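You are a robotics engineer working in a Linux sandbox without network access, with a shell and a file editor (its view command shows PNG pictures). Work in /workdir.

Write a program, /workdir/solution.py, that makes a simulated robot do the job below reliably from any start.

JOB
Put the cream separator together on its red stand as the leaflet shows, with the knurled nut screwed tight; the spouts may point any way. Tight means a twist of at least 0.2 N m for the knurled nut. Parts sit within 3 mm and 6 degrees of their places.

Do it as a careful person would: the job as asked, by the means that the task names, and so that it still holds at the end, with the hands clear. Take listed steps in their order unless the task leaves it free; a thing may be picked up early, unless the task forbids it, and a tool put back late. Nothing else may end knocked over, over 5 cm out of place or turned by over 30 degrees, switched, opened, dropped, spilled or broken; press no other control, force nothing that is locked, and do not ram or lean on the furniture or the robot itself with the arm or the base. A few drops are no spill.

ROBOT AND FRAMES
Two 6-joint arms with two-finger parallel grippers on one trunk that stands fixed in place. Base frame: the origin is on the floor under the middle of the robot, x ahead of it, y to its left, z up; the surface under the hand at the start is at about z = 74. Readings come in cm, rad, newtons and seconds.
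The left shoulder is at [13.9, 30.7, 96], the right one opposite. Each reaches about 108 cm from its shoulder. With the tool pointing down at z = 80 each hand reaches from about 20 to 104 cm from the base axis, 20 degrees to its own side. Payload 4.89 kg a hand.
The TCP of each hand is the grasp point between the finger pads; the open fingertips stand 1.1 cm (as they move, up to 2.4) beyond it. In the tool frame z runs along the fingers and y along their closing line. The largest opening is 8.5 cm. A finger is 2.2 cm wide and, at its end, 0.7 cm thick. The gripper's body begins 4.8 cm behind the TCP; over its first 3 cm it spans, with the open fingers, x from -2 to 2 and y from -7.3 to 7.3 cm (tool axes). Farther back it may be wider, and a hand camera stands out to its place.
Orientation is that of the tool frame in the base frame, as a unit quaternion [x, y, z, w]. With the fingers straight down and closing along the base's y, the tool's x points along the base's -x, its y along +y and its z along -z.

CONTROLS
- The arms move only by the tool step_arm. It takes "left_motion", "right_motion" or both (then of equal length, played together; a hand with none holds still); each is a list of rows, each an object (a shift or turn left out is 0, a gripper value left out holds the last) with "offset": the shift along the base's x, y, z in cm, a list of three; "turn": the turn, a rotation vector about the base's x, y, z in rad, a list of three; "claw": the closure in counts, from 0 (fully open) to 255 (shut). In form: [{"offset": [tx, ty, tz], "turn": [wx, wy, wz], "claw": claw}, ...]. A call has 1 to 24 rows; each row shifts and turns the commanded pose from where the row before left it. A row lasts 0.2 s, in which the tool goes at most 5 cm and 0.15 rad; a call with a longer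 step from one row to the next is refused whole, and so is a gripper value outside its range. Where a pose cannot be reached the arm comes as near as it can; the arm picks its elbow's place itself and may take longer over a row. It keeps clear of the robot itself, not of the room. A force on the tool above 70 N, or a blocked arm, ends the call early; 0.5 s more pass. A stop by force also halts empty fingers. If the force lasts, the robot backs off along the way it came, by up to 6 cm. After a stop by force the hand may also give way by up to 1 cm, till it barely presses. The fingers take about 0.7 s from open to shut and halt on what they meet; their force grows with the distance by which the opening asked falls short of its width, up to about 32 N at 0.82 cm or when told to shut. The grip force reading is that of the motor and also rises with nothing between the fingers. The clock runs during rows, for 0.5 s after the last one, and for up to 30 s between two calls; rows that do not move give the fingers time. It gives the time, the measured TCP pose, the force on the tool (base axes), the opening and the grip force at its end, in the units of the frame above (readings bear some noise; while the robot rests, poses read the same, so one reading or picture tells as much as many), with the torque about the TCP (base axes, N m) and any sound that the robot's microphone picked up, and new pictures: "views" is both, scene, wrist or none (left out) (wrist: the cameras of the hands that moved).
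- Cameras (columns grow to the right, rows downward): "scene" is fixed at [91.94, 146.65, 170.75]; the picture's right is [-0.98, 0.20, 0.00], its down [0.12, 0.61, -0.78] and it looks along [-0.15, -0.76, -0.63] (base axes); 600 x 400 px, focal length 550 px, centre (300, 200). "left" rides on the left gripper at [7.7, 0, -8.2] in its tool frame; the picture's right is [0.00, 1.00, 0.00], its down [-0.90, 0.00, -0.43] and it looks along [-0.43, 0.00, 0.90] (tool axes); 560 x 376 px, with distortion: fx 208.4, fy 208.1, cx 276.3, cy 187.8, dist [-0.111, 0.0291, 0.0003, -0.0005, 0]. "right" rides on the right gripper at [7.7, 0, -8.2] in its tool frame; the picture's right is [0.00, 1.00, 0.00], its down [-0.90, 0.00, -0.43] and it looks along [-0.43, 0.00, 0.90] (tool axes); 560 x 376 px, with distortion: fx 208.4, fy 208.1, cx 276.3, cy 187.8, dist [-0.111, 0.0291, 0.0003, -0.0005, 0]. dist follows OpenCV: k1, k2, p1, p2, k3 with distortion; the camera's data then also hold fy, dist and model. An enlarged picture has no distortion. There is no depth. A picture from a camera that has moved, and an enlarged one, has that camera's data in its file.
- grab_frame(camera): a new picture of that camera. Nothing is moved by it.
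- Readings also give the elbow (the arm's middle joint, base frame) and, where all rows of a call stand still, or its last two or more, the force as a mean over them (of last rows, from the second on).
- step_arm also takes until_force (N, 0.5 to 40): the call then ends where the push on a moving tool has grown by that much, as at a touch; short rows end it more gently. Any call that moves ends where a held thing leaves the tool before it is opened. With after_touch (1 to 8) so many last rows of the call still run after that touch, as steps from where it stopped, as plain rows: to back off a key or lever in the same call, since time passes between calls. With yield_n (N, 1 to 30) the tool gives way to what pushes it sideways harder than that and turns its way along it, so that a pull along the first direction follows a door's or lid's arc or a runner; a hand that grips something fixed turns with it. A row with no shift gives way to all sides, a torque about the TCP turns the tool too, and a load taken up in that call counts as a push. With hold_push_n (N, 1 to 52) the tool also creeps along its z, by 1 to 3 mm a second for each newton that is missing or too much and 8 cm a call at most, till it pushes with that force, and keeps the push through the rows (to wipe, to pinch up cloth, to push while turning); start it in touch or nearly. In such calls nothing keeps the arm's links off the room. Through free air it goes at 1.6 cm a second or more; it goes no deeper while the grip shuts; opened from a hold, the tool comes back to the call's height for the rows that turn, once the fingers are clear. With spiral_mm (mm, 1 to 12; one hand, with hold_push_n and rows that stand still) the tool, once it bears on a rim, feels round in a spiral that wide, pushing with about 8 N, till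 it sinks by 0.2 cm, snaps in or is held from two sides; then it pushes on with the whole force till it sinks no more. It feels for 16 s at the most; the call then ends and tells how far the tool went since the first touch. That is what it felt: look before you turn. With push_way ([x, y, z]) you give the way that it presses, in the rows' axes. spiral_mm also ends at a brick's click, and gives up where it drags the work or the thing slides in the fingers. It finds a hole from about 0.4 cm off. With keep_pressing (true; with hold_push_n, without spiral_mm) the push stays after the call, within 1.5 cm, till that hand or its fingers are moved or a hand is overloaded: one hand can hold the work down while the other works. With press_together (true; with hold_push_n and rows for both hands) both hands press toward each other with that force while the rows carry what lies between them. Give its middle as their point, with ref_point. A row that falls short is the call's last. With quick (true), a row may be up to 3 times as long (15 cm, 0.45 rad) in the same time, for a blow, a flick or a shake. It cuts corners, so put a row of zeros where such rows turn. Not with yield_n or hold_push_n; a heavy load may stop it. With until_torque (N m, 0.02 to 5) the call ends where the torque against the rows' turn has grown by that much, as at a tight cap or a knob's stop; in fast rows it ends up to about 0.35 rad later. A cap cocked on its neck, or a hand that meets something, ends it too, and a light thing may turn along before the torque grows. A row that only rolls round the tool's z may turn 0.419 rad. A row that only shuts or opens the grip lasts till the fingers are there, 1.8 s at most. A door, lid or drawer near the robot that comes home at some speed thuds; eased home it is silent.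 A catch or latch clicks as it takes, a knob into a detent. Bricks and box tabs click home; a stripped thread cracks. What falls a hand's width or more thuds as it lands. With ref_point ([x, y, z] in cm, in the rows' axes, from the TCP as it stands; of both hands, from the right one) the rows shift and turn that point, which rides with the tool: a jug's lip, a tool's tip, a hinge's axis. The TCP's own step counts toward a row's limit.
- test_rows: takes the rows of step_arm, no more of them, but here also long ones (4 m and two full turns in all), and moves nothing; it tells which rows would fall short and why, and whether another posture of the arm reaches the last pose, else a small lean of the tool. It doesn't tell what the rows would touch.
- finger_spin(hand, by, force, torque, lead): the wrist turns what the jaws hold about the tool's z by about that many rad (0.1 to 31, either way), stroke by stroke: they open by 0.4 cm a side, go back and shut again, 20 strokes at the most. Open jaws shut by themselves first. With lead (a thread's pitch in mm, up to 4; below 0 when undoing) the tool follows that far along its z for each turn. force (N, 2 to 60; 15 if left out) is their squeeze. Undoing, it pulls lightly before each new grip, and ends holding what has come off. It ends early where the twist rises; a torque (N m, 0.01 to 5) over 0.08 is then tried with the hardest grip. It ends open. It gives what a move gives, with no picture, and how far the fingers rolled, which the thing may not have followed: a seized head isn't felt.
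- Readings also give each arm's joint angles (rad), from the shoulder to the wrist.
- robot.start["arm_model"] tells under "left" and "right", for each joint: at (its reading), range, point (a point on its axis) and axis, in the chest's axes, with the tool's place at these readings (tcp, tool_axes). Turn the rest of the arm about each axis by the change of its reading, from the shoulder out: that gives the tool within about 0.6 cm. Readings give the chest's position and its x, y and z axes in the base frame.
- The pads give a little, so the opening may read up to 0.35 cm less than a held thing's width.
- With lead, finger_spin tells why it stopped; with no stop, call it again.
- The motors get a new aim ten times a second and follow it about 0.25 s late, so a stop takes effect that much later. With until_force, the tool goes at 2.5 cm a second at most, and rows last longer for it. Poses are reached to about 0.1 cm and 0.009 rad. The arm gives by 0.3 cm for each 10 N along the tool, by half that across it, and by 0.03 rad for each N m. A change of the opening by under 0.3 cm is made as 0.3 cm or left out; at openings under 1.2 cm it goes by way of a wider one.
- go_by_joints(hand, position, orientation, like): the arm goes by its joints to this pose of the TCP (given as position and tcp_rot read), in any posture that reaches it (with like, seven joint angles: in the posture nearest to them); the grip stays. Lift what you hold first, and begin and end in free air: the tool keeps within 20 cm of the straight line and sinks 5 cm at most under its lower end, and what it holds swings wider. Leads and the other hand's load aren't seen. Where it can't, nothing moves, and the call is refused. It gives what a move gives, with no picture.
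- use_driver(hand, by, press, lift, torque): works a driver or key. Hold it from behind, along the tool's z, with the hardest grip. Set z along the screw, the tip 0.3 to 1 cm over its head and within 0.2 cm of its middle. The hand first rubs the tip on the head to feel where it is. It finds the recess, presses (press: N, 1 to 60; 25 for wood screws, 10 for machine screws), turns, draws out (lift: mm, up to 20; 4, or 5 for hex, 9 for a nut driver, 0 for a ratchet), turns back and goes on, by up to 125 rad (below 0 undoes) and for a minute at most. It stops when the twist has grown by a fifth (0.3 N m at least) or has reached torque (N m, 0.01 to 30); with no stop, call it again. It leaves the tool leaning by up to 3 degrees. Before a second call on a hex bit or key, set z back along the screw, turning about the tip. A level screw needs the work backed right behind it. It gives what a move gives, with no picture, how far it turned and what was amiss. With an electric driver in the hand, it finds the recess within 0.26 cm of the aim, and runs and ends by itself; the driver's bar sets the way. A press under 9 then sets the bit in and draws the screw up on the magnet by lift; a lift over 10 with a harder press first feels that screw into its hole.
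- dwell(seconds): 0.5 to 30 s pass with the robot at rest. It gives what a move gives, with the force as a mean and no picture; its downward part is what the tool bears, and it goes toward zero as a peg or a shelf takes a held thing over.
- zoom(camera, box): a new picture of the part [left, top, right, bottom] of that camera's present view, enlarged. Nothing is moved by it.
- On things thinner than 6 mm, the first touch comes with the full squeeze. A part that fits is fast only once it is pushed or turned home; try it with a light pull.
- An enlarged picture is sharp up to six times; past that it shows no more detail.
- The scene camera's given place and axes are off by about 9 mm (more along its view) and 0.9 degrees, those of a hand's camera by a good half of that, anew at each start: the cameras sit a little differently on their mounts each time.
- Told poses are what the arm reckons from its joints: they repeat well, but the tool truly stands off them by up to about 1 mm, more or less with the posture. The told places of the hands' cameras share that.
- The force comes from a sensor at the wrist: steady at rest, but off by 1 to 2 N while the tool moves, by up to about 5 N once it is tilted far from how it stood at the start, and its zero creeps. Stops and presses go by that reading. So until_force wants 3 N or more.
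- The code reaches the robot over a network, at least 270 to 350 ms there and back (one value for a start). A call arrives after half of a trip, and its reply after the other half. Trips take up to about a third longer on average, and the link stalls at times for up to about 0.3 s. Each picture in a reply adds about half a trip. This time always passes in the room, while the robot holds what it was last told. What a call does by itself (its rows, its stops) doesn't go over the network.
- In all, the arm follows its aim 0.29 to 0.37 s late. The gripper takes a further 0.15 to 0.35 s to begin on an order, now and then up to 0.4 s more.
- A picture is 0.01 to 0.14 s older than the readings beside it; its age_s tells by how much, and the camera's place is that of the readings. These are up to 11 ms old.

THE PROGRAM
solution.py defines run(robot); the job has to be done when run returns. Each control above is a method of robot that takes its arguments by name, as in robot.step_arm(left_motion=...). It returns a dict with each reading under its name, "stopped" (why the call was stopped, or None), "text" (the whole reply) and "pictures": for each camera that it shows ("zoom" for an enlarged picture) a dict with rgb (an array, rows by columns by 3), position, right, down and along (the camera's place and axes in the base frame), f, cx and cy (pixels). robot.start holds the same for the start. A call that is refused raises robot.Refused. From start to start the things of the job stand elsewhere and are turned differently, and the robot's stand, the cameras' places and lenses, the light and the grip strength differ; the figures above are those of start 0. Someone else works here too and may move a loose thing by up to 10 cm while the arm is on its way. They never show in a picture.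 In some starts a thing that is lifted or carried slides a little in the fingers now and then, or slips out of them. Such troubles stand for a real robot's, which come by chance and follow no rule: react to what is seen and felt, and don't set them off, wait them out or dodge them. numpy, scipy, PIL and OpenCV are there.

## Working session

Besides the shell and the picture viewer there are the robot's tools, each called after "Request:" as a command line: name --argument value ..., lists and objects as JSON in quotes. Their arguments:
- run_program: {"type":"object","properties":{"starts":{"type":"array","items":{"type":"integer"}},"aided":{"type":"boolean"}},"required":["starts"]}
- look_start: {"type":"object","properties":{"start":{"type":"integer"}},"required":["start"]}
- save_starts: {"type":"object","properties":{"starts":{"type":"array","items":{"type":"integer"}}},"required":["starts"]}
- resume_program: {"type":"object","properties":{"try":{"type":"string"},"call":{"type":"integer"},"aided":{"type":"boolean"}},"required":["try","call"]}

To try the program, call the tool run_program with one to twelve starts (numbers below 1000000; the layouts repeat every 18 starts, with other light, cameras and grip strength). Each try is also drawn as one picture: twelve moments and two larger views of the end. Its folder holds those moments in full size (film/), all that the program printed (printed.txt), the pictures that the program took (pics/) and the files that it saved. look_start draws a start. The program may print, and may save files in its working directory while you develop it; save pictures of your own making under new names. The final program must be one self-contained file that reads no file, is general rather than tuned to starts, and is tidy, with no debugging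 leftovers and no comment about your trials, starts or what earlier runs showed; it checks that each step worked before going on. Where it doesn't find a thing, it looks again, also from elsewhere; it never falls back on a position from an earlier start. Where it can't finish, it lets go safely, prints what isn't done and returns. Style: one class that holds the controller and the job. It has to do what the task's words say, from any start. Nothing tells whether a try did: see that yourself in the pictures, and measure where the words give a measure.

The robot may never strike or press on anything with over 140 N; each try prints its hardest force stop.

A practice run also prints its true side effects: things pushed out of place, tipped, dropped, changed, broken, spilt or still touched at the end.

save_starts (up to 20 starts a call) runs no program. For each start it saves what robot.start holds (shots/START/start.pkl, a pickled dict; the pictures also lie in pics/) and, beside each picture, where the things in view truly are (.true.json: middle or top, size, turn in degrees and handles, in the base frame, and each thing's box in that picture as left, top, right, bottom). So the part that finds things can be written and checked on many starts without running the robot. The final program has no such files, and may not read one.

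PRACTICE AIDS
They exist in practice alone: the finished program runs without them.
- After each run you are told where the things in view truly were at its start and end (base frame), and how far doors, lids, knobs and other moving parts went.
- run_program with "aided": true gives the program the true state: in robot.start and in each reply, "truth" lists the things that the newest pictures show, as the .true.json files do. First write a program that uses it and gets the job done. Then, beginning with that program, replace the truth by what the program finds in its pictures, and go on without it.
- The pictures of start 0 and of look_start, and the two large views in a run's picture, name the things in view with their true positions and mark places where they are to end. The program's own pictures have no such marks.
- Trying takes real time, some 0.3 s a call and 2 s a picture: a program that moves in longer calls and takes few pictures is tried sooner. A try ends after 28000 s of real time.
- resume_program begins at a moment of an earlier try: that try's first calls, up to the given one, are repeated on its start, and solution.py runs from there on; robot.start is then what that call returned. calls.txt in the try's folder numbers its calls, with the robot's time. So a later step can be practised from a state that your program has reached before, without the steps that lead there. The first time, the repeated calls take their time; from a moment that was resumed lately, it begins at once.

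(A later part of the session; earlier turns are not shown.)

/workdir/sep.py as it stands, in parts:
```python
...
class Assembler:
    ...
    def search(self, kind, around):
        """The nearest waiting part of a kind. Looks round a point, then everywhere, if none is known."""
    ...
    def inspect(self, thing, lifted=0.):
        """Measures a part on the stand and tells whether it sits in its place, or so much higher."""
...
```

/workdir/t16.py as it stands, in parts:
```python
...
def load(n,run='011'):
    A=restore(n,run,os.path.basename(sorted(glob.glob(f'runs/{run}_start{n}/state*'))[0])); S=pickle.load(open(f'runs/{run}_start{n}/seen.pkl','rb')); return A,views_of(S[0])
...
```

```bash
cd /workdir; for s in 20 27 32 25 34; do echo "== $s"; grep -B7 -A12 "slipped" runs/013_start$s/log.txt | grep -v "   text" | cut -c1-200; done
```

```text
== 20
155   329   inspect bowl hood True miss [ 0.04  0.01 -0.06]
155   329 ADD knurled nut
155   329   grip knurled nut [ 54.59 -11.86  76.62  -0.26   0.     0.  ]
157   333    fit knurled nut q0.83 [ 54.66 -11.93  74.02] d [ 0.06 -0.07  0.01] tilt [ 0. -0.] TRUE [ 54.7 -11.9] [74.0, 75.2] tilt 0 yaw -166.0
159   338    play l 4 force=8 [ 54.63 -11.95  76.62] F 0.0 0.4 0.8 T -0.07 0.03 0.0 gap 4.92 
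160   340    play l 1 [ 54.63 -11.95  76.64] F 0.2 0.4 0.5 T -0.08 0.06 0.0 gap 2.92 
162   343    play l 25 [ 54.59 -11.92  92.7 ] F -0.1 -0.2 0.7 T 0.02 0.02 -0.01 gap 0.0 | STOP row 5 (left hand): the held thing left the t
162   343 PRINT Trying again: the knurled nut slipped from the fingers
165   345 recognise knurled  54.4,-11.3 MISSING []
165   345   grip knurled nut [ 54.41 -11.28  76.62  -0.79   0.    -0.  ]
167   349    fit knurled nut q0.82 [ 54.56 -11.43  74.03] d [ 0.15 -0.15  0.02] tilt [-0. -0.] TRUE [ 54.6 -11.3] [74.0, 75.2] tilt 0 yaw -158.0
169   354    play l 4 force=8 [ 54.59 -11.45  76.61] F 0.1 0.5 0.8 T -0.07 0.04 -0.01 gap 5.0 
170   355    play l 1 [ 54.59 -11.44  76.61] F 0.5 0.2 0.9 T -0.01 0.08 0.0 gap 2.92 
173   362    fit knurled nut q0.76 [69.61 32.81 94.48] d [-0.02 -0.06  0.01] tilt [-0.3 -0. ] TRUE [69.6 32.9] [94.4, 95.6] tilt 0 yaw -158.0
176   368    play l 13 force=5 [69.73 32.79 93.88] F 0.8 0.4 0.9 T -0.05 0.08 -0.02 gap 2.92 | STOP row 5 (left hand): the force on the tool cha
176   368   lowered True foot over table 17.30 seat 16.45
178   370    fit knurled nut q0.78 [69.71 32.79 91.35] d [0.05 0.02 0.04] tilt [ 0.  -0.4] TRUE [69.7 32.9] [91.3, 92.5] tilt 0 yaw -157.0
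178   370   inspect knurled nut True miss [0.05 0.02 0.89]
178   370 TIGHTEN
180   379    play r 8 force=10 [69.41 32.72 85.7 ] F -1.3 -0.6 -1.7 T -0.09 -0.27 0.08 gap 8.51 
== 27
152   334 ADD knurled nut
152   334   grip knurled nut [ 52.81 -14.87  76.61  -2.88  -0.     0.  ]
154   338    fit knurled nut q0.76 [ 52.82 -14.97  74.  ] d [ 0.01 -0.11  0.  ] tilt [0. 0.] TRUE [ 52.7 -15. ] [74.0, 75.2] tilt 0 yaw -169.0
156   343    play l 4 force=8 [ 52.77 -15.02  76.63] F 0.4 0.3 -0.6 T -0.03 0.05 0.01 gap 5.16 
157   345    play l 1 [ 52.77 -15.02  76.64] F 0.3 0.0 -0.4 T -0.01 0.06 0.0 gap 2.89 
159   349    play l 25 [ 50.85 -11.18 100.96] F 0.1 -0.8 -0.9 T 0.11 0.01 -0.01 gap 0.0 | STOP row 8 (left hand): the held thing left the t
159   349 PRINT Trying again: the knurled nut slipped from the fingers
162   353 recognise knurled  50.9,-12.4 MISSING []
162   353   grip knurled nut [ 50.9  -12.42  76.61  -0.52   0.    -0.  ]
164   357    fit knurled nut q0.78 [ 51.09 -12.61  74.02] d [ 0.19 -0.18  0.02] tilt [-0. -0.] TRUE [ 50.9 -12.7] [74.0, 75.2] tilt 0 yaw -165.0
166   362    play l 4 force=8 [ 51.06 -12.58  76.61] F 0.8 0.1 -0.6 T -0.02 0.11 0.0 gap 5.04 
167   364    play l 1 [ 51.06 -12.57  76.63] F 0.7 0.3 -0.4 T -0.02 0.1 -0.01 gap 2.96 
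171   372    fit knurled nut q0.76 [69.73 32.99 94.45] d [ 0.02 -0.01 -0.05] tilt [ 0.4 -0.2] TRUE [69.6 32.9] [94.4, 95.6] tilt 0 yaw -165.0
174   378    play l 13 force=5 [69.61 33.02 93.91] F 1.0 0.2 -0.2 T -0.06 0.1 0.0 gap 2.96 | STOP row 5 (left hand): the force on the tool cha
174   378   lowered True foot over table 17.27 seat 16.45
176   380    fit knurled nut q0.75 [69.7  33.   91.33] d [ 0.05 -0.03  0.03] tilt [-0.6  0.2] TRUE [69.6 32.9] [91.3, 92.5] tilt 0 yaw -166.0
176   380   inspect knurled nut True miss [ 0.05 -0.03  0.88]
176   380 TIGHTEN
178   390    play r 8 force=10 [69.3  33.   85.67] F 2.7 3.9 -0.4 T -0.25 0.05 -0.47 gap 8.52 
== 32
259   602   inspect float chamber True miss [ 0.   -0.03 -0.04]
259   602 ADD float
259   602   grip float [66.45 45.15 77.87 -0.52  0.    0.  ]
261   609    fit float q0.73 [66.3  45.21 73.96] d [-0.16  0.06 -0.03] tilt [0. 0.] TRUE [66.3 45.2] [74.0, 76.8] tilt 0 yaw -114.0
263   614    play l 4 force=8 [66.27 45.26 77.84] F -0.4 0.0 0.1 T 0.0 -0.07 0.02 gap 3.18 
264   616    play l 1 [66.26 45.26 77.83] F -0.2 0.2 0.4 T -0.01 -0.06 0.01 gap 1.36 
266   620    play l 23 [68.01 50.29 92.7 ] F -0.1 -0.2 -0.1 T 0.06 -0.01 -0.01 gap 0.0 | STOP row 5 (left hand): the held thing left the t
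266   620 PRINT Trying again: the float slipped from the fingers
269   622 recognise float 67.3,47.6 MISSING []
269   622   grip float [67.27 47.62 77.87  0.    0.   -0.  ]
271   627    fit float q0.74 [67.15 47.77 73.97] d [-0.12  0.15 -0.02] tilt [0. 0.] TRUE [67.2 47.7] [74.0, 76.8] tilt 0 yaw -116.0
273   632    play l 4 force=8 [67.12 47.75 77.85] F 0.0 0.1 0.1 T -0.01 -0.01 0.01 gap 3.18 
274   634    play l 1 [67.12 47.75 77.86] F 0.1 0.3 0.4 T -0.04 0.0 0.01 gap 1.36 
278   643    fit float q0.72 [69.82 32.92 98.02] d [ 0.18  0.   -0.05] tilt [-1.1 -2.4] TRUE [69.7 32.9] [98.1, 100.9] tilt 0 yaw -116.0
280   649    play l 14 force=5 [69.63 32.83 96.55] F 0.2 0.3 0.6 T -0.05 0.0 0.0 gap 1.36 | STOP row 13 (left hand): the force on the tool ch
280   649   lowered True foot over table 18.62 seat 18.55
282   652    fit float q0.84 [69.58 32.93 92.55] d [-0.06 -0.    0.01] tilt [-0.2  1.6] TRUE [69.6 32.9] [92.6, 95.4] tilt 0 yaw -117.0
282   652   inspect float True miss [-0.06 -0.    0.01]
282   652 ADD milk tank
282   652   grip milk tank [93.36 57.19 81.82  0.    0.17 -0.  ]
== 25
223   577    fit skim milk spout q0.83 [107.32 -42.46  73.94] d [-0.21  0.12 -0.02] tilt [-0.  0.] TRUE [107.3  -42.63] [74.0, 81.1] tilt 0 yaw 118.0
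223   577    heading skim milk spout 118 yaw 118.0
223   577   grip skim milk spout [102.29 -44.19  82.32   2.05   0.     0.6 ]
226   587    fit skim milk spout q0.95 [107.36 -42.44  73.97] d [0.04 0.02 0.03] tilt [ 0. -0.] TRUE [107.3  -42.63] [74.0, 81.1] tilt 0 yaw 118.0
228   592    play r 4 force=8 [102.33 -44.13  82.34] F 2.0 0.3 1.6 T 0.11 0.24 -0.13 gap 1.88 
229   594    play r 1 [102.34 -44.17  82.28] F 1.5 0.1 1.5 T 0.07 0.22 -0.09 gap 0.6 
230   596    play r 2 [102.35 -44.16  85.34] F 2.2 0.8 1.1 T 0.0 0.23 -0.19 gap 0.0 | STOP row 2 (right hand): the held thing left the 
230   596 PRINT Trying again: the skim milk spout slipped from the fingers
234   604    heading skim milk spout 100 yaw 103.0
234   604 recognise skim mil 108.0,-44.6 MISSING []
237   607    fit skim milk spout q0.81 [108.19 -44.61  73.97] d [ 0.17 -0.01 -0.02] tilt [-0. -0.] TRUE [108.17 -44.7 ] [74.0, 81.1] tilt 0 yaw 103.0
237   607    heading skim milk spout 102 yaw 103.0
237   607   grip skim milk spout [103.08 -46.13  82.2    2.04  -0.     0.8 ]
240   618    fit skim milk spout q0.96 [108.26 -44.58  73.98] d [0.07 0.02 0.01] tilt [ 0. -0.] TRUE [108.17 -44.7 ] [74.0, 81.1] tilt 0 yaw 103.0
242   623    play r 4 force=8 [103.16 -46.09  82.27] F 1.5 0.1 2.1 T 0.2 0.17 -0.12 gap 1.88 
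243   625    play r 1 [103.14 -46.1   82.27] F 1.5 -0.1 2.7 T 0.18 0.33 -0.16 gap 0.6 
246   632    fit skim milk spout q0.90 [ 72.92 -25.5   95.02] d [0.47 0.5  0.6 ] tilt [ 2.9 -3.7] TRUE [ 72.57 -25.87] [94.4, 102.6] tilt 5 yaw 105.0
249   642    play r 18 force=5 [ 67.49 -27.53  90.39] F 1.2 1.1 1.4 T 0.13 0.35 -0.19 gap 0.6 
249   642   lowered False foot over table 8.30 seat 8.10
251   645    fit skim milk spout q0.85 [ 72.58 -25.9   82.08] d [-0.    0.03 -0.01] tilt [ 0.5 -0. ] TRUE [ 72.42 -26.09] [82.1, 89.2] tilt 0 yaw 104.0
== 34
 52   110   inspect rubber ring True miss [ 0.11  0.   -0.07]
 52   110 ADD skimming disc
 52   110   grip skimming disc [47.3  19.21 77.79  0.   -0.   -0.  ]
 54   113    fit skimming disc q0.80 [47.42 19.24 76.47] d [0.12 0.03 0.03] tilt [-0.  0.] TRUE [47.4 19.2] [76.4, 78.5] tilt 0 yaw -131.0
 56   119    play l 6 force=8 [47.51 19.28 77.94] F 0.3 -0.1 -0.2 T 0.01 0.02 0.02 gap 7.24 
 57   122    play l 1 [47.49 19.29 77.95] F 0.5 0.1 0.0 T -0.01 0.06 0.01 gap 5.68 
 58   123    play l 4 [47.48 19.27 83.13] F 0.1 0.2 0.1 T -0.03 0.02 0.0 gap 4.56 | STOP row 4 (left hand): the held thing left the t
 59   127 PRINT Trying again: the skimming disc slipped from the fingers
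 59   127   grip skimming disc [40.88 24.81 77.79  0.26 -0.   -0.  ]
 61   130    fit skimming disc q0.84 [41.01 24.81 76.47] d [0.13 0.   0.03] tilt [-0.  0.] TRUE [41.  24.7] [76.4, 78.5] tilt 0 yaw -131.0
 63   136    play l 6 force=8 [40.99 24.85 77.83] F 1.2 -0.3 0.3 T 0.05 0.16 0.01 gap 7.2 
 64   139    play l 1 [40.99 24.85 77.8 ] F 0.4 -0.4 0.4 T 0.06 0.05 0.01 gap 5.76 
 67   145    fit skimming disc q0.89 [69.62 33.12 94.34] d [-0.02  0.1   0.04] tilt [ 1.3 -0.1] TRUE [69.6 33. ] [94.2, 96.5] tilt 2 yaw -150.0
 70   154    play l 15 force=5 [69.57 32.93 87.25] F 0.7 0.1 0.5 T -0.04 0.04 0.01 gap 5.72 
 70   154   lowered False foot over table 11.94 seat 9.90
 72   156    fit skimming disc q0.88 [69.64 32.96 83.99] d [ 0.05 -0.01  0.1 ] tilt [ 0.  -0.1] TRUE [69.7 32.9] [83.9, 86.0] tilt 0 yaw -157.0
 72   156   inspect skimming disc True miss [ 0.05 -0.01  0.1 ]
 72   156 ADD skimming disc
 72   156   grip skimming disc [41.71 12.79 77.79  0.    0.   -0.  ]
 74   160    fit skimming disc q0.82 [41.85 12.83 76.47] d [0.14 0.03 0.03] tilt [-0.  0.] TRUE [41.8 12.7] [76.4, 78.5] tilt 0 yaw -131.0
```

```bash
cd /workdir && awk '/ADD rubber/,0' runs/013_start21/log.txt | cut -c1-330 | head -14
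```

```text
 37    75 ADD rubber ring
 37    75   grip rubber ring [ 45.57 -30.94  78.06  -2.98  -0.     0.8 ]
 39    84    text right hand out of reach, approached as far as the arm can: row 3 (row 3: the arm would meet the robot's body; short by 1.2 cm and 0.0 rad)
 40    85    text right hand out of reach, approached as far as the arm can: row 1 (row 1: the arm would meet the robot's body; short by 4.1 cm and 0.0 rad)
 41    86    text right hand out of reach, approached as far as the arm can: row 1 (row 1: the arm would meet the robot's body; short by 4.0 cm and 0.0 rad)
 41    86 PRINT Trying again: the right hand did not get where it should
 41    86   grip rubber ring [ 45.57 -30.94  78.06  -2.98  -0.     0.8 ]
 42    88    text right hand out of reach, approached as far as the arm can: row 1 (row 1: the arm would meet the robot's body; short by 4.0 cm and 0.0 rad)
 43    89    text right hand out of reach, approached as far as the arm can: row 1 (row 1: the arm would meet the robot's body; short by 4.0 cm and 0.0 rad)
 44    90    text right hand out of reach, approached as far as the arm can: row 1 (row 1: the arm would meet the robot's body; short by 4.0 cm and 0.0 rad)
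 44    90 PRINT Trying again: the right hand did not get where it should
 44    90   grip rubber ring [ 45.57 -30.94  78.06  -2.98  -0.     0.8 ]
 45    91    text right hand out of reach, approached as far as the arm can: row 1 (row 1: the arm would meet the robot's body; short by 4.0 cm and 0.0 rad)
 46    93    text right hand out of reach, approached as far as the arm can: row 1 (row 1: the arm would meet the robot's body; short by 4.0 cm and 0.0 rad)
```

```bash
cd /workdir && awk '$1>=125' runs/013_start34/log.txt | cut -c1-200 | head -30; ls runs/013_start34 | tail -40 | tr '\n' ' '; ls runs/013_start34/pics | wc -l
```

```text
126   264 recognise skimming 96.5,41.8 MISSING []
126   264   grip skimming disc [96.44 42.   77.97 -1.31  0.   -0.2 ]
128   270    fit skimming disc q0.03 [96.95 42.27 76.44] d [ 0.45  0.46 -0.  ] tilt [-0.  0.] TRUE [69.7 32.8] [83.9, 86.0] tilt 0 yaw -157.0
128   270 PRINT Trying again: the skimming disc is not where it was
131   273 recognise  MISSING ['skimming disc']
134   277 recognise  MISSING ['skimming disc']
137   281 recognise  MISSING ['skimming disc']
140   287 recognise  MISSING ['skimming disc']
143   292 recognise skimming 96.9,41.9 MISSING []
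143   292   grip skimming disc [96.84 42.07 77.97 -1.31  0.   -0.2 ]
145   297    fit skimming disc q0.03 [97.06 42.8  76.44] d [ 0.17  0.93 -0.  ] tilt [-0. -0.] TRUE [69.7 32.8] [83.9, 86.0] tilt 0 yaw -157.0
145   297 PRINT Trying again: the skimming disc is not where it was
148   301 recognise  MISSING ['skimming disc']
151   304 recognise  MISSING ['skimming disc']
154   308 recognise  MISSING ['skimming disc']
157   313 recognise  MISSING ['skimming disc']
160   317 recognise skimming 96.7,41.9 MISSING []
160   317   grip skimming disc [96.65 42.1  77.97 -1.31  0.   -0.2 ]
162   324    fit skimming disc q0.03 [96.97 42.31 76.44] d [0.26 0.4  0.  ] tilt [-0.  0.] TRUE [69.7 32.8] [83.9, 86.0] tilt 0 yaw -157.0
162   324 PRINT Trying again: the skimming disc is not where it was
165   327 recognise  MISSING ['skimming disc']
168   331 recognise  MISSING ['skimming disc']
171   335 recognise  MISSING ['skimming disc']
174   340 recognise  MISSING ['skimming disc']
177   344 recognise skimming 96.8,41.8 MISSING []
177   344   grip skimming disc [96.77 41.98 77.97 -1.31 -0.   -0.2 ]
179   350    fit skimming disc q0.01 [96.69 42.71 76.44] d [-0.13  0.91 -0.  ] tilt [-0.  0.] TRUE [69.7 32.8] [83.9, 86.0] tilt 0 yaw -157.0
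179   350 PRINT Trying again: the skimming disc is not where it was
182   354 recognise  MISSING ['skimming disc']
185   357 recognise  MISSING ['skimming disc']
f037_bowlbotto.png f039_rubberrin.png f046_rubberrin.png f052_rubberrin.png f054_skimmingd.png f061_skimmingd.png f067_skimmingd.png f072_skimmingd.png f074_skimmingd.png f080_skimmingd.png f085_skimmingd.png f087_skimmingd.png f093_skimmingd.png f098_skimmingd.png f100_skimmingd.png f106_skimmingd.png f111_skimmingd.png f128_skimmingd.png f145_skimmingd.png f162_skimmingd.png f179_skimmingd.png f196_skimmingd.png f213_skimmingd.png f230_skimmingd.png film film.png fits.pkl log.txt pics printed.txt seen.pkl solution.py state024_bowlbottom.pkl state037_rubberring.pkl state052_skimmingdisc.pkl state072_skimmingdisc.pkl state085_skimmingdisc.pkl state098_skimmingdisc.pkl state111_skimmingdisc.pkl state232_end.pkl 226
```

```bash
cd /workdir && ls runs/013_start34/pics | sed -n 40,130p | tr '\n' ' '; awk '$1>=111 && $1<=126' runs/013_start34/log.txt | cut -c1-200; cat t11.py
```

```text
046_zoom.png 049_zoom.json 049_zoom.png 058_zoom.json 058_zoom.png 066_zoom.json 066_zoom.png 068_zoom.json 068_zoom.png 077_zoom.json 077_zoom.png 085_zoom.json 085_zoom.png 091_zoom.json 091_zoom.png 093_zoom.json 093_zoom.png 101_zoom.json 101_zoom.png 107_zoom.json 107_zoom.png 109_zoom.json 109_zoom.png 116_zoom.json 116_zoom.png 122_zoom.json 122_zoom.png 124_zoom.json 124_zoom.png 131_zoom.json 131_zoom.png 137_zoom.json 137_zoom.png 139_left.json 139_left.png 140_zoom.json 140_zoom.png 143_left.json 143_left.png 144_zoom.json 144_zoom.png 146_left.json 146_left.png 147_zoom.json 147_zoom.png 149_left.json 149_left.png 150_zoom.json 150_zoom.png 152_left.json 152_left.png 153_zoom.json 153_zoom.png 156_zoom.json 156_zoom.png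 158_left.json 158_left.png 159_zoom.json 159_zoom.png 161_left.json 161_left.png 162_zoom.json 162_zoom.png 164_left.json 164_left.png 165_zoom.json 165_zoom.png 168_left.json 168_left.png 169_zoom.json 169_zoom.png 171_left.json 171_left.png 172_zoom.json 172_zoom.png 174_zoom.json 174_zoom.png 176_left.json 176_left.png 177_zoom.json 177_zoom.png 180_left.json 180_left.png 181_zoom.json 181_zoom.png 183_left.json 183_left.png 184_zoom.json 184_zoom.png 186_left.json 186_left.png 111   247    fit skimming disc q0.89 [69.62 32.95 85.48] d [ 0.03 -0.02  0.09] tilt [-0.1 -0.3] TRUE [69.6 32.9] [85.4, 87.5] tilt 0 yaw -131.0
111   247   inspect skimming disc True miss [ 0.03 -0.02  0.09]
111   247 ADD skimming disc
114   249 recognise  MISSING ['skimming disc']
117   252 recognise  MISSING ['skimming disc']
120   256 recognise  MISSING ['skimming disc']
123   260 recognise  MISSING ['skimming disc']
126   264 recognise skimming 96.5,41.8 MISSING []
126   264   grip skimming disc [96.44 42.   77.97 -1.31  0.   -0.2 ]
from vt import *
import os,warnings; warnings.simplefilter("ignore")
np.set_printoptions(precision=2,suppress=True,linewidth=200)
def restore(n,run,state):
    A=make(n); vars(A).update({k:v for k,v in pickle.load(open(f'runs/{run}_start{n}/{state}','rb')).items()}); return A
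def views_of(lst): return [NS(**v,fields={}) for v in lst]
if __name__=='__main__':
  import glob
  for n in (0,1,5,8):
    A=restore(n,'010',os.path.basename(sorted(glob.glob(f'runs/010_start{n}/state*'))[0])); S=pickle.load(open(f'runs/010_start{n}/seen.pkl','rb')); V_=views_of(S[0])
    print('start',n,len(V_))
    for kind,p,a in truth(n):
        foot=np.array(p,float)
        near=sorted((v for v in V_ if A.in_sight(v,foot[None]+UP*extent(kind)[1])[0]),key=lambda v:norm(A.eye(v)[:2,3]-foot[:2])/v.focal[0])[:3]
        pose,q=A.fit(kind,frame(foot),near,(.3,.3,0,0,0,0),tries=60)
        r,h,t=TINTS[kind]; ang=np.arange(24)*np.pi/12; around=np.r_[pose[:2,3],74]+circle(extent(kind)[0]+2,0,ang)
        f=[np.nanmedian(A.colours(v,carry(pose,circle(r,h,ang)),[(kind,pose)]),0)-np.nanmedian(A.colours(v,around,[(kind,pose)]),0) for v in near]
        print(f'  {kind:16s} q{q:.2f} tint {A.tint_match(kind,pose,near):.2f}',np.nanmean(f,0),t,len(near))
```

```bash
cd /workdir && python3 - <<'EOF'
import pickle,cv2,numpy as np
S=pickle.load(open('runs/013_start34/seen.pkl','rb'))
print(len(S),[[v['n'] for v in s] for s in S[:7]])
ims=[S[4][-1]['rgb'],S[5][-1]['rgb']]
F=pickle.load(open('runs/013_start34/fits.pkl','rb'))
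for f in F:
    if f['n'] in(61,74): ims.append(f['views'][0]['rgb'])
cv2.imwrite('tmp/a.png',np.vstack([np.hstack(ims[:2]),np.hstack(ims[2:4])])[:,:,::-1])
EOF
```

```text
36 [[3, 4, 6, 7, 9, 10, 20, 21, 23, 24], [113, 114], [113, 114, 116, 117], [116, 117, 119, 120], [119, 120, 122, 123], [122, 123, 125, 126], [130, 131]]
```

View /workdir/tmp/a.png

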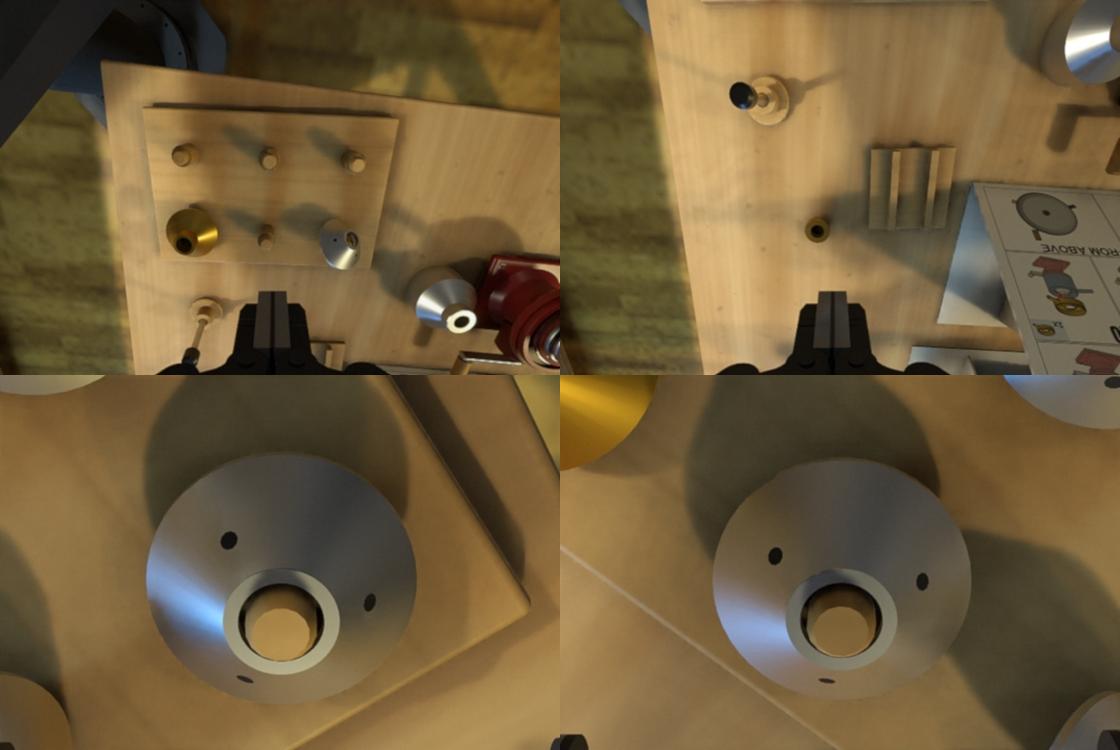

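```bash
cd /workdir && python3 - <<'EOF'
import re,glob,numpy as np
for f in sorted(glob.glob('runs/013_*/log.txt')):
    L=open(f).read().split('\n'); out=[]
    for i,l in enumerate(L):
        if 'grip skimming' in l:
            num=lambda s:[float(x) for x in re.findall(r'-?\d+\.?\d*',s)]
            try:
                fit=next(x for x in L[i:i+6] if ' fit ' in x); cl=next(x for x in L[i:i+7] if re.search(r'play . 1 \[',x)); h=next(x for x in L[i:i+12][L[i:i+12].index(cl):] if ' fit ' in x)
            except StopIteration: continue
            yaw=num(l.split('[')[1])[3]; p=np.array(num(cl.split('[')[1].split(']')[0])); t=np.array(num(fit.split('TRUE')[1])[:3]); d=p-t
            out.append('%5.2f %5.2f z%.2f g%.2f t%s'%(d[0]*np.cos(yaw)+d[1]*np.sin(yaw),-d[0]*np.sin(yaw)+d[1]*np.cos(yaw),p[2],num(cl.split('gap')[1])[0],h.split('tilt')[-1].split()[0]))
    print(f[9:16],' | '.join(out))
EOF
grep -h "play . 1 \[" -A1 runs/013_*/log.txt | grep -B1 "fit skim milk" | cut -c1-170 | grep -v "^--"
```

```text
start18  0.13 -0.09 z77.83 g5.74 t1 |  0.02 -0.06 z77.82 g5.74 t1 |  0.12 -0.01 z77.85 g5.78 t0 |  0.10 -0.03 z77.89 g5.74 t0 |  0.12 -0.02 z77.82 g5.78 t1
start20 -0.07 -0.04 z77.92 g5.77 t0 | -0.01 -0.14 z77.89 g5.77 t1 |  0.02 -0.06 z77.87 g5.77 t1 |  0.03 -0.11 z77.91 g5.77 t2 | -0.05 -0.06 z77.91 g5.74 t1
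start21 
start22 -0.15  0.12 z77.90 g5.68 t1 | -0.01  0.00 z77.86 g5.75 t1 | -0.13  0.03 z77.82 g5.68 t1 | -0.11 -0.04 z77.91 g5.75 t0 | -0.06 -0.02 z77.80 g5.80 t0
start23  0.00 -0.08 z77.80 g5.66 t1 |  0.03 -0.02 z77.82 g5.78 t0 |  0.01  0.05 z77.77 g5.66 t1 |  0.05 -0.06 z77.78 g5.78 t1 | -0.02 -0.03 z77.87 g5.74 t0
start24  0.04  0.12 z77.92 g5.71 t2 |  0.03  0.12 z77.78 g5.71 t1 |  0.13  0.07 z77.81 g5.71 t1 |  0.01  0.02 z77.85 g5.71 t1 | -0.04  0.01 z77.81 g5.75 t0
start25  0.18 -0.11 z77.81 g5.76 t1 |  0.15  0.03 z77.81 g5.72 t1 |  0.25 -0.01 z77.88 g5.76 t1 |  0.16  0.02 z77.92 g5.72 t1 |  0.18 -0.06 z77.80 g5.76 t0
start27  0.12  0.03 z77.95 g5.80 t1 |  0.11  0.06 z77.86 g5.76 t1 | -0.04  0.01 z77.89 g5.68 t0 | -0.04  0.09 z77.88 g5.76 t1 |  0.03  0.07 z77.89 g5.68 t1
start32 -0.04  0.04 z77.79 g5.67 t1 | -0.04  0.03 z77.93 g5.77 t1 | -0.02  0.11 z77.88 g5.67 t2 |  0.02  0.07 z77.82 g5.77 t1 | -0.11  0.02 z77.87 g5.81 t1
start33 -0.07 -0.08 z77.91 g5.78 t1 | -0.05  0.14 z77.91 g5.66 t1 | -0.03  0.09 z77.80 g5.78 t1 | -0.06  0.11 z77.93 g5.66 t1 | -0.01  0.08 z77.91 g5.78 t1
start34  0.09  0.09 z77.95 g5.68 t0 |  0.03  0.15 z77.80 g5.76 t2 |  0.01  0.13 z77.81 g5.68 t1 |  0.09  0.13 z77.83 g5.76 t1 |  0.01  0.09 z77.82 g5.80 t1
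start35  0.01  0.01 z77.91 g5.72 t0 |  0.01  0.02 z77.84 g5.72 t1 |  0.01  0.08 z77.83 g5.72 t1 | -0.05  0.10 z77.93 g5.72 t1 | -0.04 -0.02 z77.85 g5.76 t1
205   485    play l 1 [107.17  49.27  82.23] F -0.6 -0.2 0.2 T 0.14 -0.1 -0.02 gap 0.65 
209   494    fit skim milk spout q0.90 [70.44 31.65 95.71] d [ 0.82 -1.06  1.28] tilt [-8.6 -8. ] TRUE [69.93 32.34] [94.3, 103.8] tilt 13 yaw -128.0
223   512    play l 1 [107.9   48.15  82.25] F -0.6 0.5 0.2 T -0.02 0.07 -0.03 gap 0.63 
227   522    fit skim milk spout q0.91 [70.03 32.25 95.06] d [ 0.4  -0.6   0.59] tilt [-4.4 -4.4] TRUE [69.82 32.71] [94.2, 103.1] tilt 6 yaw -102.0
227   568    play r 1 [102.34 -44.97  82.02] F 0.4 -0.2 0.9 T 0.04 0.19 -0.05 gap 0.6 
231   578    fit skim milk spout q0.89 [ 73.33 -25.46  95.51] d [0.81 0.55 1.11] tilt [ 4.  -8.8] TRUE [ 72.81 -25.65] [93.3, 103.9] tilt 11 yaw 144.0
196   487    play l 1 [107.76  49.9   82.42] F -3.0 1.0 3.2 T -0.16 -0.1 -0.07 gap 0.68 
199   494    fit skim milk spout q0.90 [70.1  33.54 95.24] d [0.48 0.73 0.83] tilt [ 7.9 -3.2] TRUE [69.91 33.12] [93.3, 103.4] tilt 9 yaw -168.0
200   474    play l 1 [106.23  57.19  82.25] F -2.2 -0.8 1.4 T 0.12 0.0 -0.05 gap 0.67 
203   480    fit skim milk spout q0.89 [70.24 31.9  95.72] d [ 0.48 -1.13  1.36] tilt [-11.7  -5. ] TRUE [69.92 32.58] [94.3, 103.7] tilt 12 yaw -148.0
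243   625    play r 1 [103.14 -46.1   82.27] F 1.5 -0.1 2.7 T 0.18 0.33 -0.16 gap 0.6 
246   632    fit skim milk spout q0.90 [ 72.92 -25.5   95.02] d [0.47 0.5  0.6 ] tilt [ 2.9 -3.7] TRUE [ 72.57 -25.87] [94.4, 102.6] tilt 5 yaw 105.0
222   528    play l 1 [107.31  48.69  82.22] F -2.0 0.5 -0.4 T 0.11 -0.24 -0.09 gap 0.64 
226   538    fit skim milk spout q0.87 [70.   31.82 95.68] d [ 0.43 -1.16  1.17] tilt [-11.   -3.7] TRUE [69.77 32.47] [94.0, 104.8] tilt 11 yaw -105.0
196   485    play l 1 [109.45  47.93  82.23] F -2.2 0.7 0.8 T -0.04 -0.07 -0.03 gap 0.63 
199   491    fit skim milk spout q0.90 [69.92 31.81 95.52] d [ 0.33 -1.18  1.27] tilt [-11.1  -3.5] TRUE [69.77 32.5 ] [94.2, 103.6] tilt 12 yaw -154.0
199   496    play l 1 [105.6   48.34  82.44] F 0.5 1.0 0.5 T 0.01 0.14 0.06 gap 0.72 
202   504    fit skim milk spout q0.87 [69.92 32.45 95.  ] d [ 0.37 -0.45  0.58] tilt [-5.9 -2.5] TRUE [69.82 32.9 ] [94.3, 102.8] tilt 7 yaw -123.0
205   492    play l 1 [107.95  54.71  82.17] F -2.1 -0.2 -1.8 T 0.27 -0.34 -0.01 gap 0.59 
208   498    fit skim milk spout q0.87 [70.19 32.32 95.31] d [ 0.52 -0.55  0.9 ] tilt [-5.4 -6.3] TRUE [69.92 32.69] [94.1, 103.5] tilt 9 yaw -104.0
```

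```bash
cd /workdir && cat vt.py && grep -h "   text" runs/013_*/log.txt | sed 's/^ *[0-9]* *[0-9]* *//' | cut -c1-150 | sed 's/[0-9.]\+/N/g' | sort | uniq -c | sort -rn | head; sed -n 38,44p runs/013_start21/calls.txt | cut -c1-300
```

```text
import sys,pickle,json,time,importlib,numpy as np,cv2
from types import SimpleNamespace as NS
src=''.join(open('/workdir/src/'+f).read() for f in sorted(__import__('os').listdir('/workdir/src')) if f.endswith('.py'))
open('/workdir/sep.py','w').write(src)
import sep; from sep import *
def load(run): return {e['name']:e for e in pickle.load(open(f'/workdir/runs/{run}/log.pkl','rb'))}
def make(s):
    st=pickle.load(open(f'/workdir/shots/{s%18}/start.pkl','rb')); A=Assembler(NS(start=st))
    if s%18 in(3,4,7): A.hand,A.helper='right','left'
    return A
def truth(s):
    T={}
    for c in('left','right','scene'):
        for t in json.load(open(f'/workdir/shots/{s%18}/pics/000_{c}.true.json'))['things']:
            p=np.array([*t['centre'][:2],t['foot_top_z'][0]]); a=np.radians(t['yaw'])
            if 'spout' in t['name']: p[:2]-=(t['size'][0]-11.15)/2*np.array([np.cos(a),np.sin(a)])
            T[t['name'],tuple(t['centre'])]=(t['name'],p,a)
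    return list(T.values())
def V(A,e): A.state=e['st']; return A.view_of(e['pic'],e['hand'])
def overlay(A,v,bodies,sc=1.5):
    im=cv2.resize(v.rgb[:,:,::-1].copy(),None,fx=sc,fy=sc,interpolation=cv2.INTER_CUBIC)
    for i,(k,P) in enumerate(bodies):
        pts,_=A.contour(k,P,v,bodies[:i]+bodies[i+1:])
        for u in A.project(v,carry(P,pts)): cv2.circle(im,tuple(np.round((u+.5)*sc-.5).astype(int).tolist()),1,(0,255,0),-1)
    return im
def sheet(ims,cols,name='/workdir/tmp/a.png'):
    h=max(i.shape[0] for i in ims); w=max(i.shape[1] for i in ims); out=np.zeros((h*-(-len(ims)//cols),w*cols,3),np.uint8)
    for n,i in enumerate(ims): out[n//cols*h:n//cols*h+i.shape[0],n%cols*w:n%cols*w+i.shape[1]]=i
    cv2.imwrite(name,out)
np.set_printoptions(precision=2,suppress=True,linewidth=170)
     21 text right hand out of reach, approached as far as the arm can: row N (row N: the arm would meet the robot's body; short by N cm and N rad)
      1 text heard: thud
38 82.0 s step_arm
39 83.7 s step_arm
40 85.0 s step_arm
41 86.2 s step_arm
42 87.5 s step_arm
43 88.8 s step_arm
44 90.1 s step_arm
```

```bash
cd /workdir && for s in 18 20 22 23 24 25 27 32 33 35; do echo "== $s"; awk '/ADD tap plug/,0' runs/013_start$s/log.txt | grep -E "force=12|force=38|lowered|inspect|ush_n|fit tap" | tail -n +3 | cut -c1-175; done; grep -c "inspect.*False" runs/013_*/log.txt | tr '\n' ' '
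```

```text
== 18
281   658    play l 23 force=12 [ 69.61  32.89 107.82] F -0.1 0.0 0.4 T 0.13 -0.05 -0.01 gap 1.79 | STOP row 15 (left hand): the force on the tool ch
281   658   lowered True foot over table 23.79 seat 22.30
282   675    play l 4 ush_n=12 _mm=3 ay=[0, 0, -1] [ 69.62  32.88 107.29] F -0.2 1.5 7.8 T 0.09 0.02 0.0 gap 1.75 
283   675    fit tap plug q0.79 [69.79 32.69 97.32] d [ 0.03 -0.07  0.07] tilt [-0.6 -0.6] TRUE [69.7 32.9] [97.3, 106.8] tilt 1 yaw -110.0
286   685    play l 19 force=38 [ 69.81  32.67 108.14] F -0.1 -2.1 34.2 T -0.03 -0.05 -0.03 gap 0.0 
288   687    fit tap plug q0.74 [69.8  32.76 96.33] d [0.1  0.   0.04] tilt [ 0.1 -0.5] TRUE [69.7 32.9] [96.3, 105.8] tilt 0 yaw -110.0
288   687   inspect tap plug True miss [0.1  0.   0.04]
== 20
298   676    play l 23 force=12 [ 69.56  32.89 106.44] F 1.0 -1.0 0.6 T 0.11 0.14 0.01 gap 1.78 | STOP row 23 (left hand): the force on the tool ch
298   676   lowered True foot over table 22.37 seat 22.30
299   676    fit tap plug q0.57 [69.58 32.78 96.38] d [-0.01  0.03 -0.01] tilt [-0.2 -0. ] TRUE [69.6 32.9] [96.3, 105.8] tilt 1 yaw -166.0
302   686    play l 19 force=38 [ 69.59  32.81 108.1 ] F -0.1 -1.6 32.9 T -0.01 0.11 0.03 gap 0.0 
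304   687    fit tap plug q0.69 [69.58 32.76 96.31] d [ 0.06 -0.04 -0.  ] tilt [-0.1  0.1] TRUE [69.6 32.8] [96.3, 105.8] tilt 1 yaw -166.0
304   687   inspect tap plug True miss [ 0.06 -0.04 -0.  ]
== 22
305   740    play r 23 force=12 [ 72.7  -25.76 108.32] F 0.0 -0.7 1.0 T 0.14 0.06 0.01 gap 1.81 | STOP row 12 (right hand): the force on the tool c
305   740   lowered True foot over table 24.10 seat 22.30
306   758    play r 4 ush_n=12 _mm=3 ay=[0, 0, -1] [ 72.77 -25.92 107.5 ] F -1.6 0.3 6.0 T 0.15 0.11 -0.01 gap 1.81 
307   758    fit tap plug q0.70 [ 72.28 -26.02  97.44] d [-0.23  0.02  0.16] tilt [-0.1  2.6] TRUE [ 72.5 -25.9] [97.4, 107.0] tilt 3 yaw -151.0
310   768    play r 20 force=38 [ 72.63 -25.98 108.16] F -1.8 -1.3 33.8 T 0.05 0.14 0.03 gap 0.0 
312   770    fit tap plug q0.63 [ 72.53 -25.85  96.26] d [-0.01  0.05 -0.03] tilt [1.  0.8] TRUE [ 72.5 -25.9] [96.3, 105.9] tilt 2 yaw -151.0
312   770   inspect tap plug True miss [-0.01  0.05 -0.03]
== 23
271   650    play l 23 force=12 [ 69.71  32.75 106.39] F 0.3 0.9 10.5 T -0.06 -0.02 0.06 gap 1.79 
271   650   lowered False foot over table 22.36 seat 22.30
272   650    fit tap plug q0.63 [69.61 32.64 96.36] d [-0.12 -0.06  0.01] tilt [-0.4  0.3] TRUE [69.7 32.7] [96.3, 105.8] tilt 1 yaw -104.0
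275   660    play l 19 force=38 [ 69.66  32.66 108.16] F -2.8 -1.7 35.1 T -0.07 -0.01 0.06 gap 0.0 
277   661    fit tap plug q0.69 [69.68 32.64 96.28] d [ 0.06 -0.07  0.  ] tilt [0.  0.6] TRUE [69.7 32.7] [96.3, 105.8] tilt 0 yaw -104.0
277   661   inspect tap plug True miss [ 0.06 -0.07  0.  ]
== 24
274   636    play l 23 force=12 [ 69.72  33.14 108.27] F -0.8 0.0 1.7 T -0.01 -0.14 0.0 gap 1.81 | STOP row 13 (left hand): the force on the tool ch
274   636   lowered True foot over table 24.14 seat 22.30
275   640    play l 4 ush_n=12 _mm=3 ay=[0, 0, -1] [ 69.61  33.24 107.7 ] F -0.5 -0.1 1.3 T -0.02 -0.08 0.01 gap 1.81 | STOP row 4 (left hand): it sank and bears again, 
276   640    fit tap plug q0.72 [69.44 33.13 97.64] d [-0.09 -0.01  0.07] tilt [-0.4  0.8] TRUE [69.5 33.1] [97.5, 107.1] tilt 1 yaw -148.0
279   650    play l 20 force=38 [ 69.63  33.21 108.26] F -3.8 0.7 37.5 T 0.07 0.0 0.0 gap 0.0 
281   651    fit tap plug q0.71 [69.54 33.13 96.36] d [-0.08  0.    0.06] tilt [-0.4  0.4] TRUE [69.6 33.1] [96.3, 105.8] tilt 1 yaw -148.0
281   651   inspect tap plug True miss [-0.08  0.    0.06]
== 25
318   788    play r 23 force=12 [ 72.47 -25.98 106.48] F -1.0 0.2 10.6 T -0.12 0.1 0.0 gap 1.8 
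318   788   lowered False foot over table 22.32 seat 22.30
319   788    fit tap plug q0.53 [ 72.7  -25.86  96.31] d [ 0.11  0.14 -0.  ] tilt [ 0.7 -0.9] TRUE [ 72.5 -26. ] [96.3, 105.8] tilt 1 yaw 159.0
322   798    play r 19 force=38 [ 72.59 -26.   108.17] F -0.2 0.3 32.9 T -0.03 0.04 0.01 gap 0.0 
324   800    fit tap plug q0.66 [ 72.57 -25.94  96.3 ] d [-0.01  0.03  0.01] tilt [0.5 0.2] TRUE [ 72.6 -26. ] [96.3, 105.8] tilt 0 yaw 159.0
324   800   inspect tap plug True miss [-0.01  0.03  0.01]
== 27
309   714    play l 23 force=12 [ 69.38  33.08 108.23] F 0.2 -0.1 0.5 T 0.01 0.03 0.0 gap 1.79 | STOP row 12 (left hand): the force on the tool ch
309   714   lowered True foot over table 24.21 seat 22.30
310   721    play l 4 ush_n=12 _mm=3 ay=[0, 0, -1] [ 69.05  32.76 107.69] F 0.3 -0.1 1.1 T 0.05 0.01 -0.01 gap 1.79 | STOP row 4 (left hand): it sank and bears again, 
311   721    fit tap plug q0.67 [69.34 32.9  97.66] d [ 0.16  0.12 -0.01] tilt [ 1.4 -1. ] TRUE [69.2 32.8] [97.5, 107.2] tilt 3 yaw -154.0
314   731    play l 20 force=38 [ 69.28  32.7  108.13] F 0.5 0.8 33.5 T 0.21 0.04 -0.01 gap 0.0 
316   732    fit tap plug q0.69 [69.34 32.98 96.29] d [-0.19 -0.   -0.01] tilt [ 1.2 -0.9] TRUE [69.2 32.8] [96.3, 105.8] tilt 2 yaw -154.0
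316   732   inspect tap plug True miss [-0.19 -0.   -0.01]
== 32
306   707    play l 23 force=12 [ 69.72  32.9  106.51] F -0.8 -0.1 11.5 T -0.01 0.05 0.02 gap 1.78 
306   707   lowered False foot over table 22.40 seat 22.30
307   707    fit tap plug q0.67 [69.73 32.93 96.41] d [ 0.07 -0.01  0.02] tilt [-0.1 -0.5] TRUE [69.7 32.9] [96.4, 105.9] tilt 0 yaw -140.0
310   717    play l 19 force=38 [ 69.73  32.93 108.17] F -3.0 0.1 35.0 T 0.03 0.09 0.04 gap 0.0 
312   719    fit tap plug q0.73 [69.64 32.88 96.32] d [ 0.04 -0.07  0.03] tilt [-0.1  0.5] TRUE [69.8 32.9] [96.3, 105.8] tilt 0 yaw -140.0
312   719   inspect tap plug True miss [ 0.04 -0.07  0.03]
== 33
273   664    play l 23 force=12 [ 69.73  33.05 107.12] F -0.3 -0.8 0.2 T 0.09 -0.12 0.04 gap 1.79 | STOP row 18 (left hand): the force on the tool ch
273   664   lowered True foot over table 23.19 seat 22.30
274   664    fit tap plug q0.69 [69.61 33.09 97.17] d [-0.08 -0.03 -0.02] tilt [-0.1  0.2] TRUE [69.8 33.1] [97.1, 106.6] tilt 0 yaw -132.0
277   674    play l 19 force=38 [ 69.68  33.06 108.22] F -3.8 0.1 35.8 T 0.06 0.09 0.05 gap 0.0 
279   676    fit tap plug q0.68 [69.64 33.09 96.33] d [-0.05  0.01  0.03] tilt [-0.   0.6] TRUE [69.8 33. ] [96.3, 105.8] tilt 0 yaw -132.0
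279   676   inspect tap plug True miss [-0.05  0.01  0.03]
== 35
283   670    play l 23 force=12 [ 69.6   32.83 106.37] F -1.3 -0.1 11.1 T 0.05 -0.08 0.03 gap 1.8 
283   670   lowered False foot over table 22.36 seat 22.30
284   670    fit tap plug q0.61 [69.65 32.87 96.38] d [ 0.02 -0.02  0.03] tilt [ 0.  -0.6] TRUE [69.7 32.8] [96.3, 105.8] tilt 0 yaw -150.0
287   680    play l 19 force=38 [ 69.65  32.82 108.18] F -3.7 1.4 34.5 T -0.09 0.02 0.05 gap 0.0 
289   682    fit tap plug q0.69 [69.61 32.87 96.31] d [ 0.03 -0.04  0.02] tilt [0.1 0.5] TRUE [69.7 32.8] [96.3, 105.8] tilt 0 yaw -150.0
289   682   inspect tap plug True miss [ 0.03 -0.04  0.02]
runs/013_start18/log.txt:0 runs/013_start20/log.txt:0 runs/013_start21/log.txt:0 runs/013_start22/log.txt:0 runs/013_start23/log.txt:0 runs/013_start24/log.txt:0 runs/013_start25/log.txt:0 runs/013_start27/log.txt:0 runs/013_start32/log.txt:1 runs/013_start33/log.txt:0 runs/013_start34/log.txt:0 runs/013_start35/log.txt:0 
```

```bash
cd /workdir && python3 - <<'EOF'
import re,glob,numpy as np
num=lambda s:[float(x) for x in re.findall(r'-?\d+\.?\d*',s)]
for f in sorted(glob.glob('runs/013_*/log.txt')):
    L=open(f).read().split('\n'); out=[]; base=None
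    cal=np.array(num(next(l for l in L if 'calibrate' in l).split('[')[1])[:2])
    for i,l in enumerate(L):
        if 'inspect' in l and 'True' in l:
            fit=next(x for x in L[i-1::-1] if ' fit ' in x); k=l.split('inspect ')[1].split(' True')[0]
            if 'TRUE' not in fit: continue
            t=np.array(num(fit.split('TRUE')[1])[:2]); e=np.array(num(fit.split('[')[1])[:2]); tilt=fit.split('TRUE')[1].split('tilt')[1].split()[0]
            if base is None: base=t; out.append('cal %+.2f %+.2f'%tuple(cal-t))
            if k in('skim milk spout','cream spout','float chamber','float','milk tank','tap plug'): out.append('%s %+.1f %+.1f (%+.1f %+.1f) t%s'%(k[:7],*(t-base),*(e-cal),tilt))
    print(f[14:16],'|'.join(out))
EOF
grep -B3 -A12 "inspect.*False" runs/013_start32/log.txt | cut -c1-190
```

```text
18 cal +0.01 -0.12|skim mi -0.1 +0.1 (-0.0 +0.0) t0|cream s -0.1 +0.0 (-0.1 +0.1) t0|float c -0.2 -0.1 (-0.0 +0.0) t0|float +0.1 +0.2 (+0.1 +0.0) t0|milk ta -0.1 +0.1 (+0.1 +0.0) t0|tap plu +0.0 +0.0 (+0.1 -0.0) t0
20 cal -0.07 -0.09|skim mi -0.1 +0.0 (-0.0 -0.0) t0|cream s -0.2 -0.0 (-0.0 +0.0) t0|float c -0.2 +0.0 (-0.0 -0.0) t0|float -0.3 +0.0 (-0.2 +0.0) t0|milk ta -0.1 -0.1 (-0.0 +0.0) t0|tap plu -0.1 -0.1 (-0.0 -0.1) t1
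21 cal +0.13 -0.05
22 cal -0.03 -0.10|skim mi +0.0 -0.1 (+0.0 +0.0) t0|cream s -0.0 -0.1 (+0.0 +0.0) t0|float c +0.0 +0.1 (+0.1 +0.1) t0|float +0.2 +0.2 (+0.2 +0.3) t0|milk ta +0.0 +0.1 (+0.1 +0.2) t0|tap plu +0.0 +0.1 (+0.1 +0.2) t2
23 cal -0.03 -0.08|skim mi -0.1 -0.1 (-0.0 +0.0) t0|cream s +0.0 -0.1 (+0.1 -0.0) t0|float c -0.1 +0.0 (+0.1 +0.0) t0|float -0.2 +0.0 (-0.0 -0.0) t0|milk ta -0.1 -0.2 (+0.0 -0.2) t0|tap plu +0.0 -0.2 (+0.0 -0.2) t0
24 cal -0.05 +0.12|skim mi -0.1 +0.1 (+0.0 +0.0) t0|cream s -0.0 +0.1 (+0.1 +0.1) t0|float c -0.1 +0.0 (+0.0 +0.1) t0|float +0.0 +0.2 (-0.0 +0.1) t0|milk ta -0.1 +0.0 (+0.0 +0.1) t0|tap plu -0.1 +0.2 (-0.1 +0.1) t1
25 cal +0.08 +0.07|skim mi -0.1 -0.1 (+0.0 +0.0) t0|cream s +0.0 +0.0 (+0.0 -0.1) t0|float c -0.1 -0.1 (+0.0 -0.1) t0|float -0.1 -0.1 (-0.0 -0.0) t0|milk ta +0.0 -0.1 (+0.0 -0.1) t0|tap plu +0.1 +0.0 (-0.0 -0.0) t0
27 cal -0.05 -0.02|skim mi -0.1 -0.0 (-0.0 +0.0) t0|cream s -0.2 -0.0 (-0.1 +0.0) t0|float c -0.3 -0.1 (-0.1 -0.0) t0|float +0.0 -0.2 (+0.0 -0.1) t0|milk ta -0.4 -0.2 (-0.1 -0.0) t0|tap plu -0.5 -0.2 (-0.3 +0.0) t2
32 cal -0.09 +0.02|skim mi -0.0 +0.0 (-0.0 +0.0) t0|cream s -0.0 +0.0 (+0.1 +0.0) t0|float c +0.0 +0.0 (+0.1 +0.0) t0|float -0.1 +0.0 (-0.0 +0.0) t0|milk ta +0.0 -0.1 (+0.1 -0.0) t0|tap plu +0.1 +0.0 (+0.0 -0.0) t0
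33 cal -0.01 +0.13|skim mi +0.0 +0.1 (-0.0 +0.0) t0|cream s +0.1 +0.1 (+0.0 +0.1) t0|float c +0.1 +0.1 (+0.1 +0.1) t0|float +0.0 +0.0 (+0.0 -0.0) t0|milk ta +0.1 +0.3 (+0.1 +0.1) t0|tap plu +0.2 +0.2 (+0.0 +0.2) t0
34 cal -0.07 +0.16
35 cal +0.00 +0.15|skim mi +0.0 +0.1 (-0.0 -0.0) t0|cream s +0.1 +0.1 (+0.1 -0.0) t0|float c +0.0 +0.2 (+0.0 +0.0) t0|float +0.0 +0.1 (+0.0 +0.1) t0|milk ta +0.0 +0.0 (+0.1 +0.0) t0|tap plu +0.1 +0.0 (+0.0 -0.1) t0
242   577   lowered False foot over table 17.21 seat 17.00
244   579    fit float chamber q0.89 [69.77 32.57 91.02] d [ 0.09 -0.41  0.03] tilt [ 0.2 -0.6] TRUE [69.7 32.4] [91.0, 96.0] tilt 1 yaw -126.0
246   582    fit float chamber q0.96 [69.71 32.52 90.96] d [ 0.02 -0.45 -0.03] tilt [ 0.8 -0.4] TRUE [69.7 32.4] [91.0, 96.0] tilt 1 yaw -126.0
246   582   inspect float chamber False miss [ 0.02 -0.45 -0.03]
246   582   grip float chamber [69.67 37.75 96.3   0.    0.01 -0.01]
248   584    fit float chamber q0.88 [69.72 32.42 90.97] d [ 0.01 -0.1   0.02] tilt [ 0.8 -0.4] TRUE [69.7 32.4] [91.0, 96.0] tilt 1 yaw -126.0
250   589    play l 4 force=8 [69.7  37.66 96.34] F 0.3 0.2 0.2 T -0.02 0.03 0.01 gap 2.2 
251   591    play l 1 [69.7  37.69 96.33] F 0.2 1.1 0.3 T 0.0 0.0 0.01 gap 0.63 
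254   594    fit float chamber q0.87 [69.73 32.88 94.7 ] d [ 0.01 -0.07  0.33] tilt [-2.8  0.3] TRUE [69.7 33. ] [94.4, 99.8] tilt 3 yaw -125.0
257   600    play l 12 force=5 [69.63 38.1  96.39] F -0.3 0.5 -0.5 T -0.05 -0.07 0.02 gap 0.63 
257   600   lowered False foot over table 17.22 seat 17.00
259   602    fit float chamber q0.89 [69.69 32.95 90.95] d [ 0.   -0.03 -0.04] tilt [ 0.3 -0.7] TRUE [69.7 32.9] [91.1, 95.8] tilt 0 yaw -126.0
259   602   inspect float chamber True miss [ 0.   -0.03 -0.04]
259   602 ADD float
259   602   grip float [66.45 45.15 77.87 -0.52  0.    0.  ]
261   609    fit float q0.73 [66.3  45.21 73.96] d [-0.16  0.06 -0.03] tilt [0. 0.] TRUE [66.3 45.2] [74.0, 76.8] tilt 0 yaw -114.0
```

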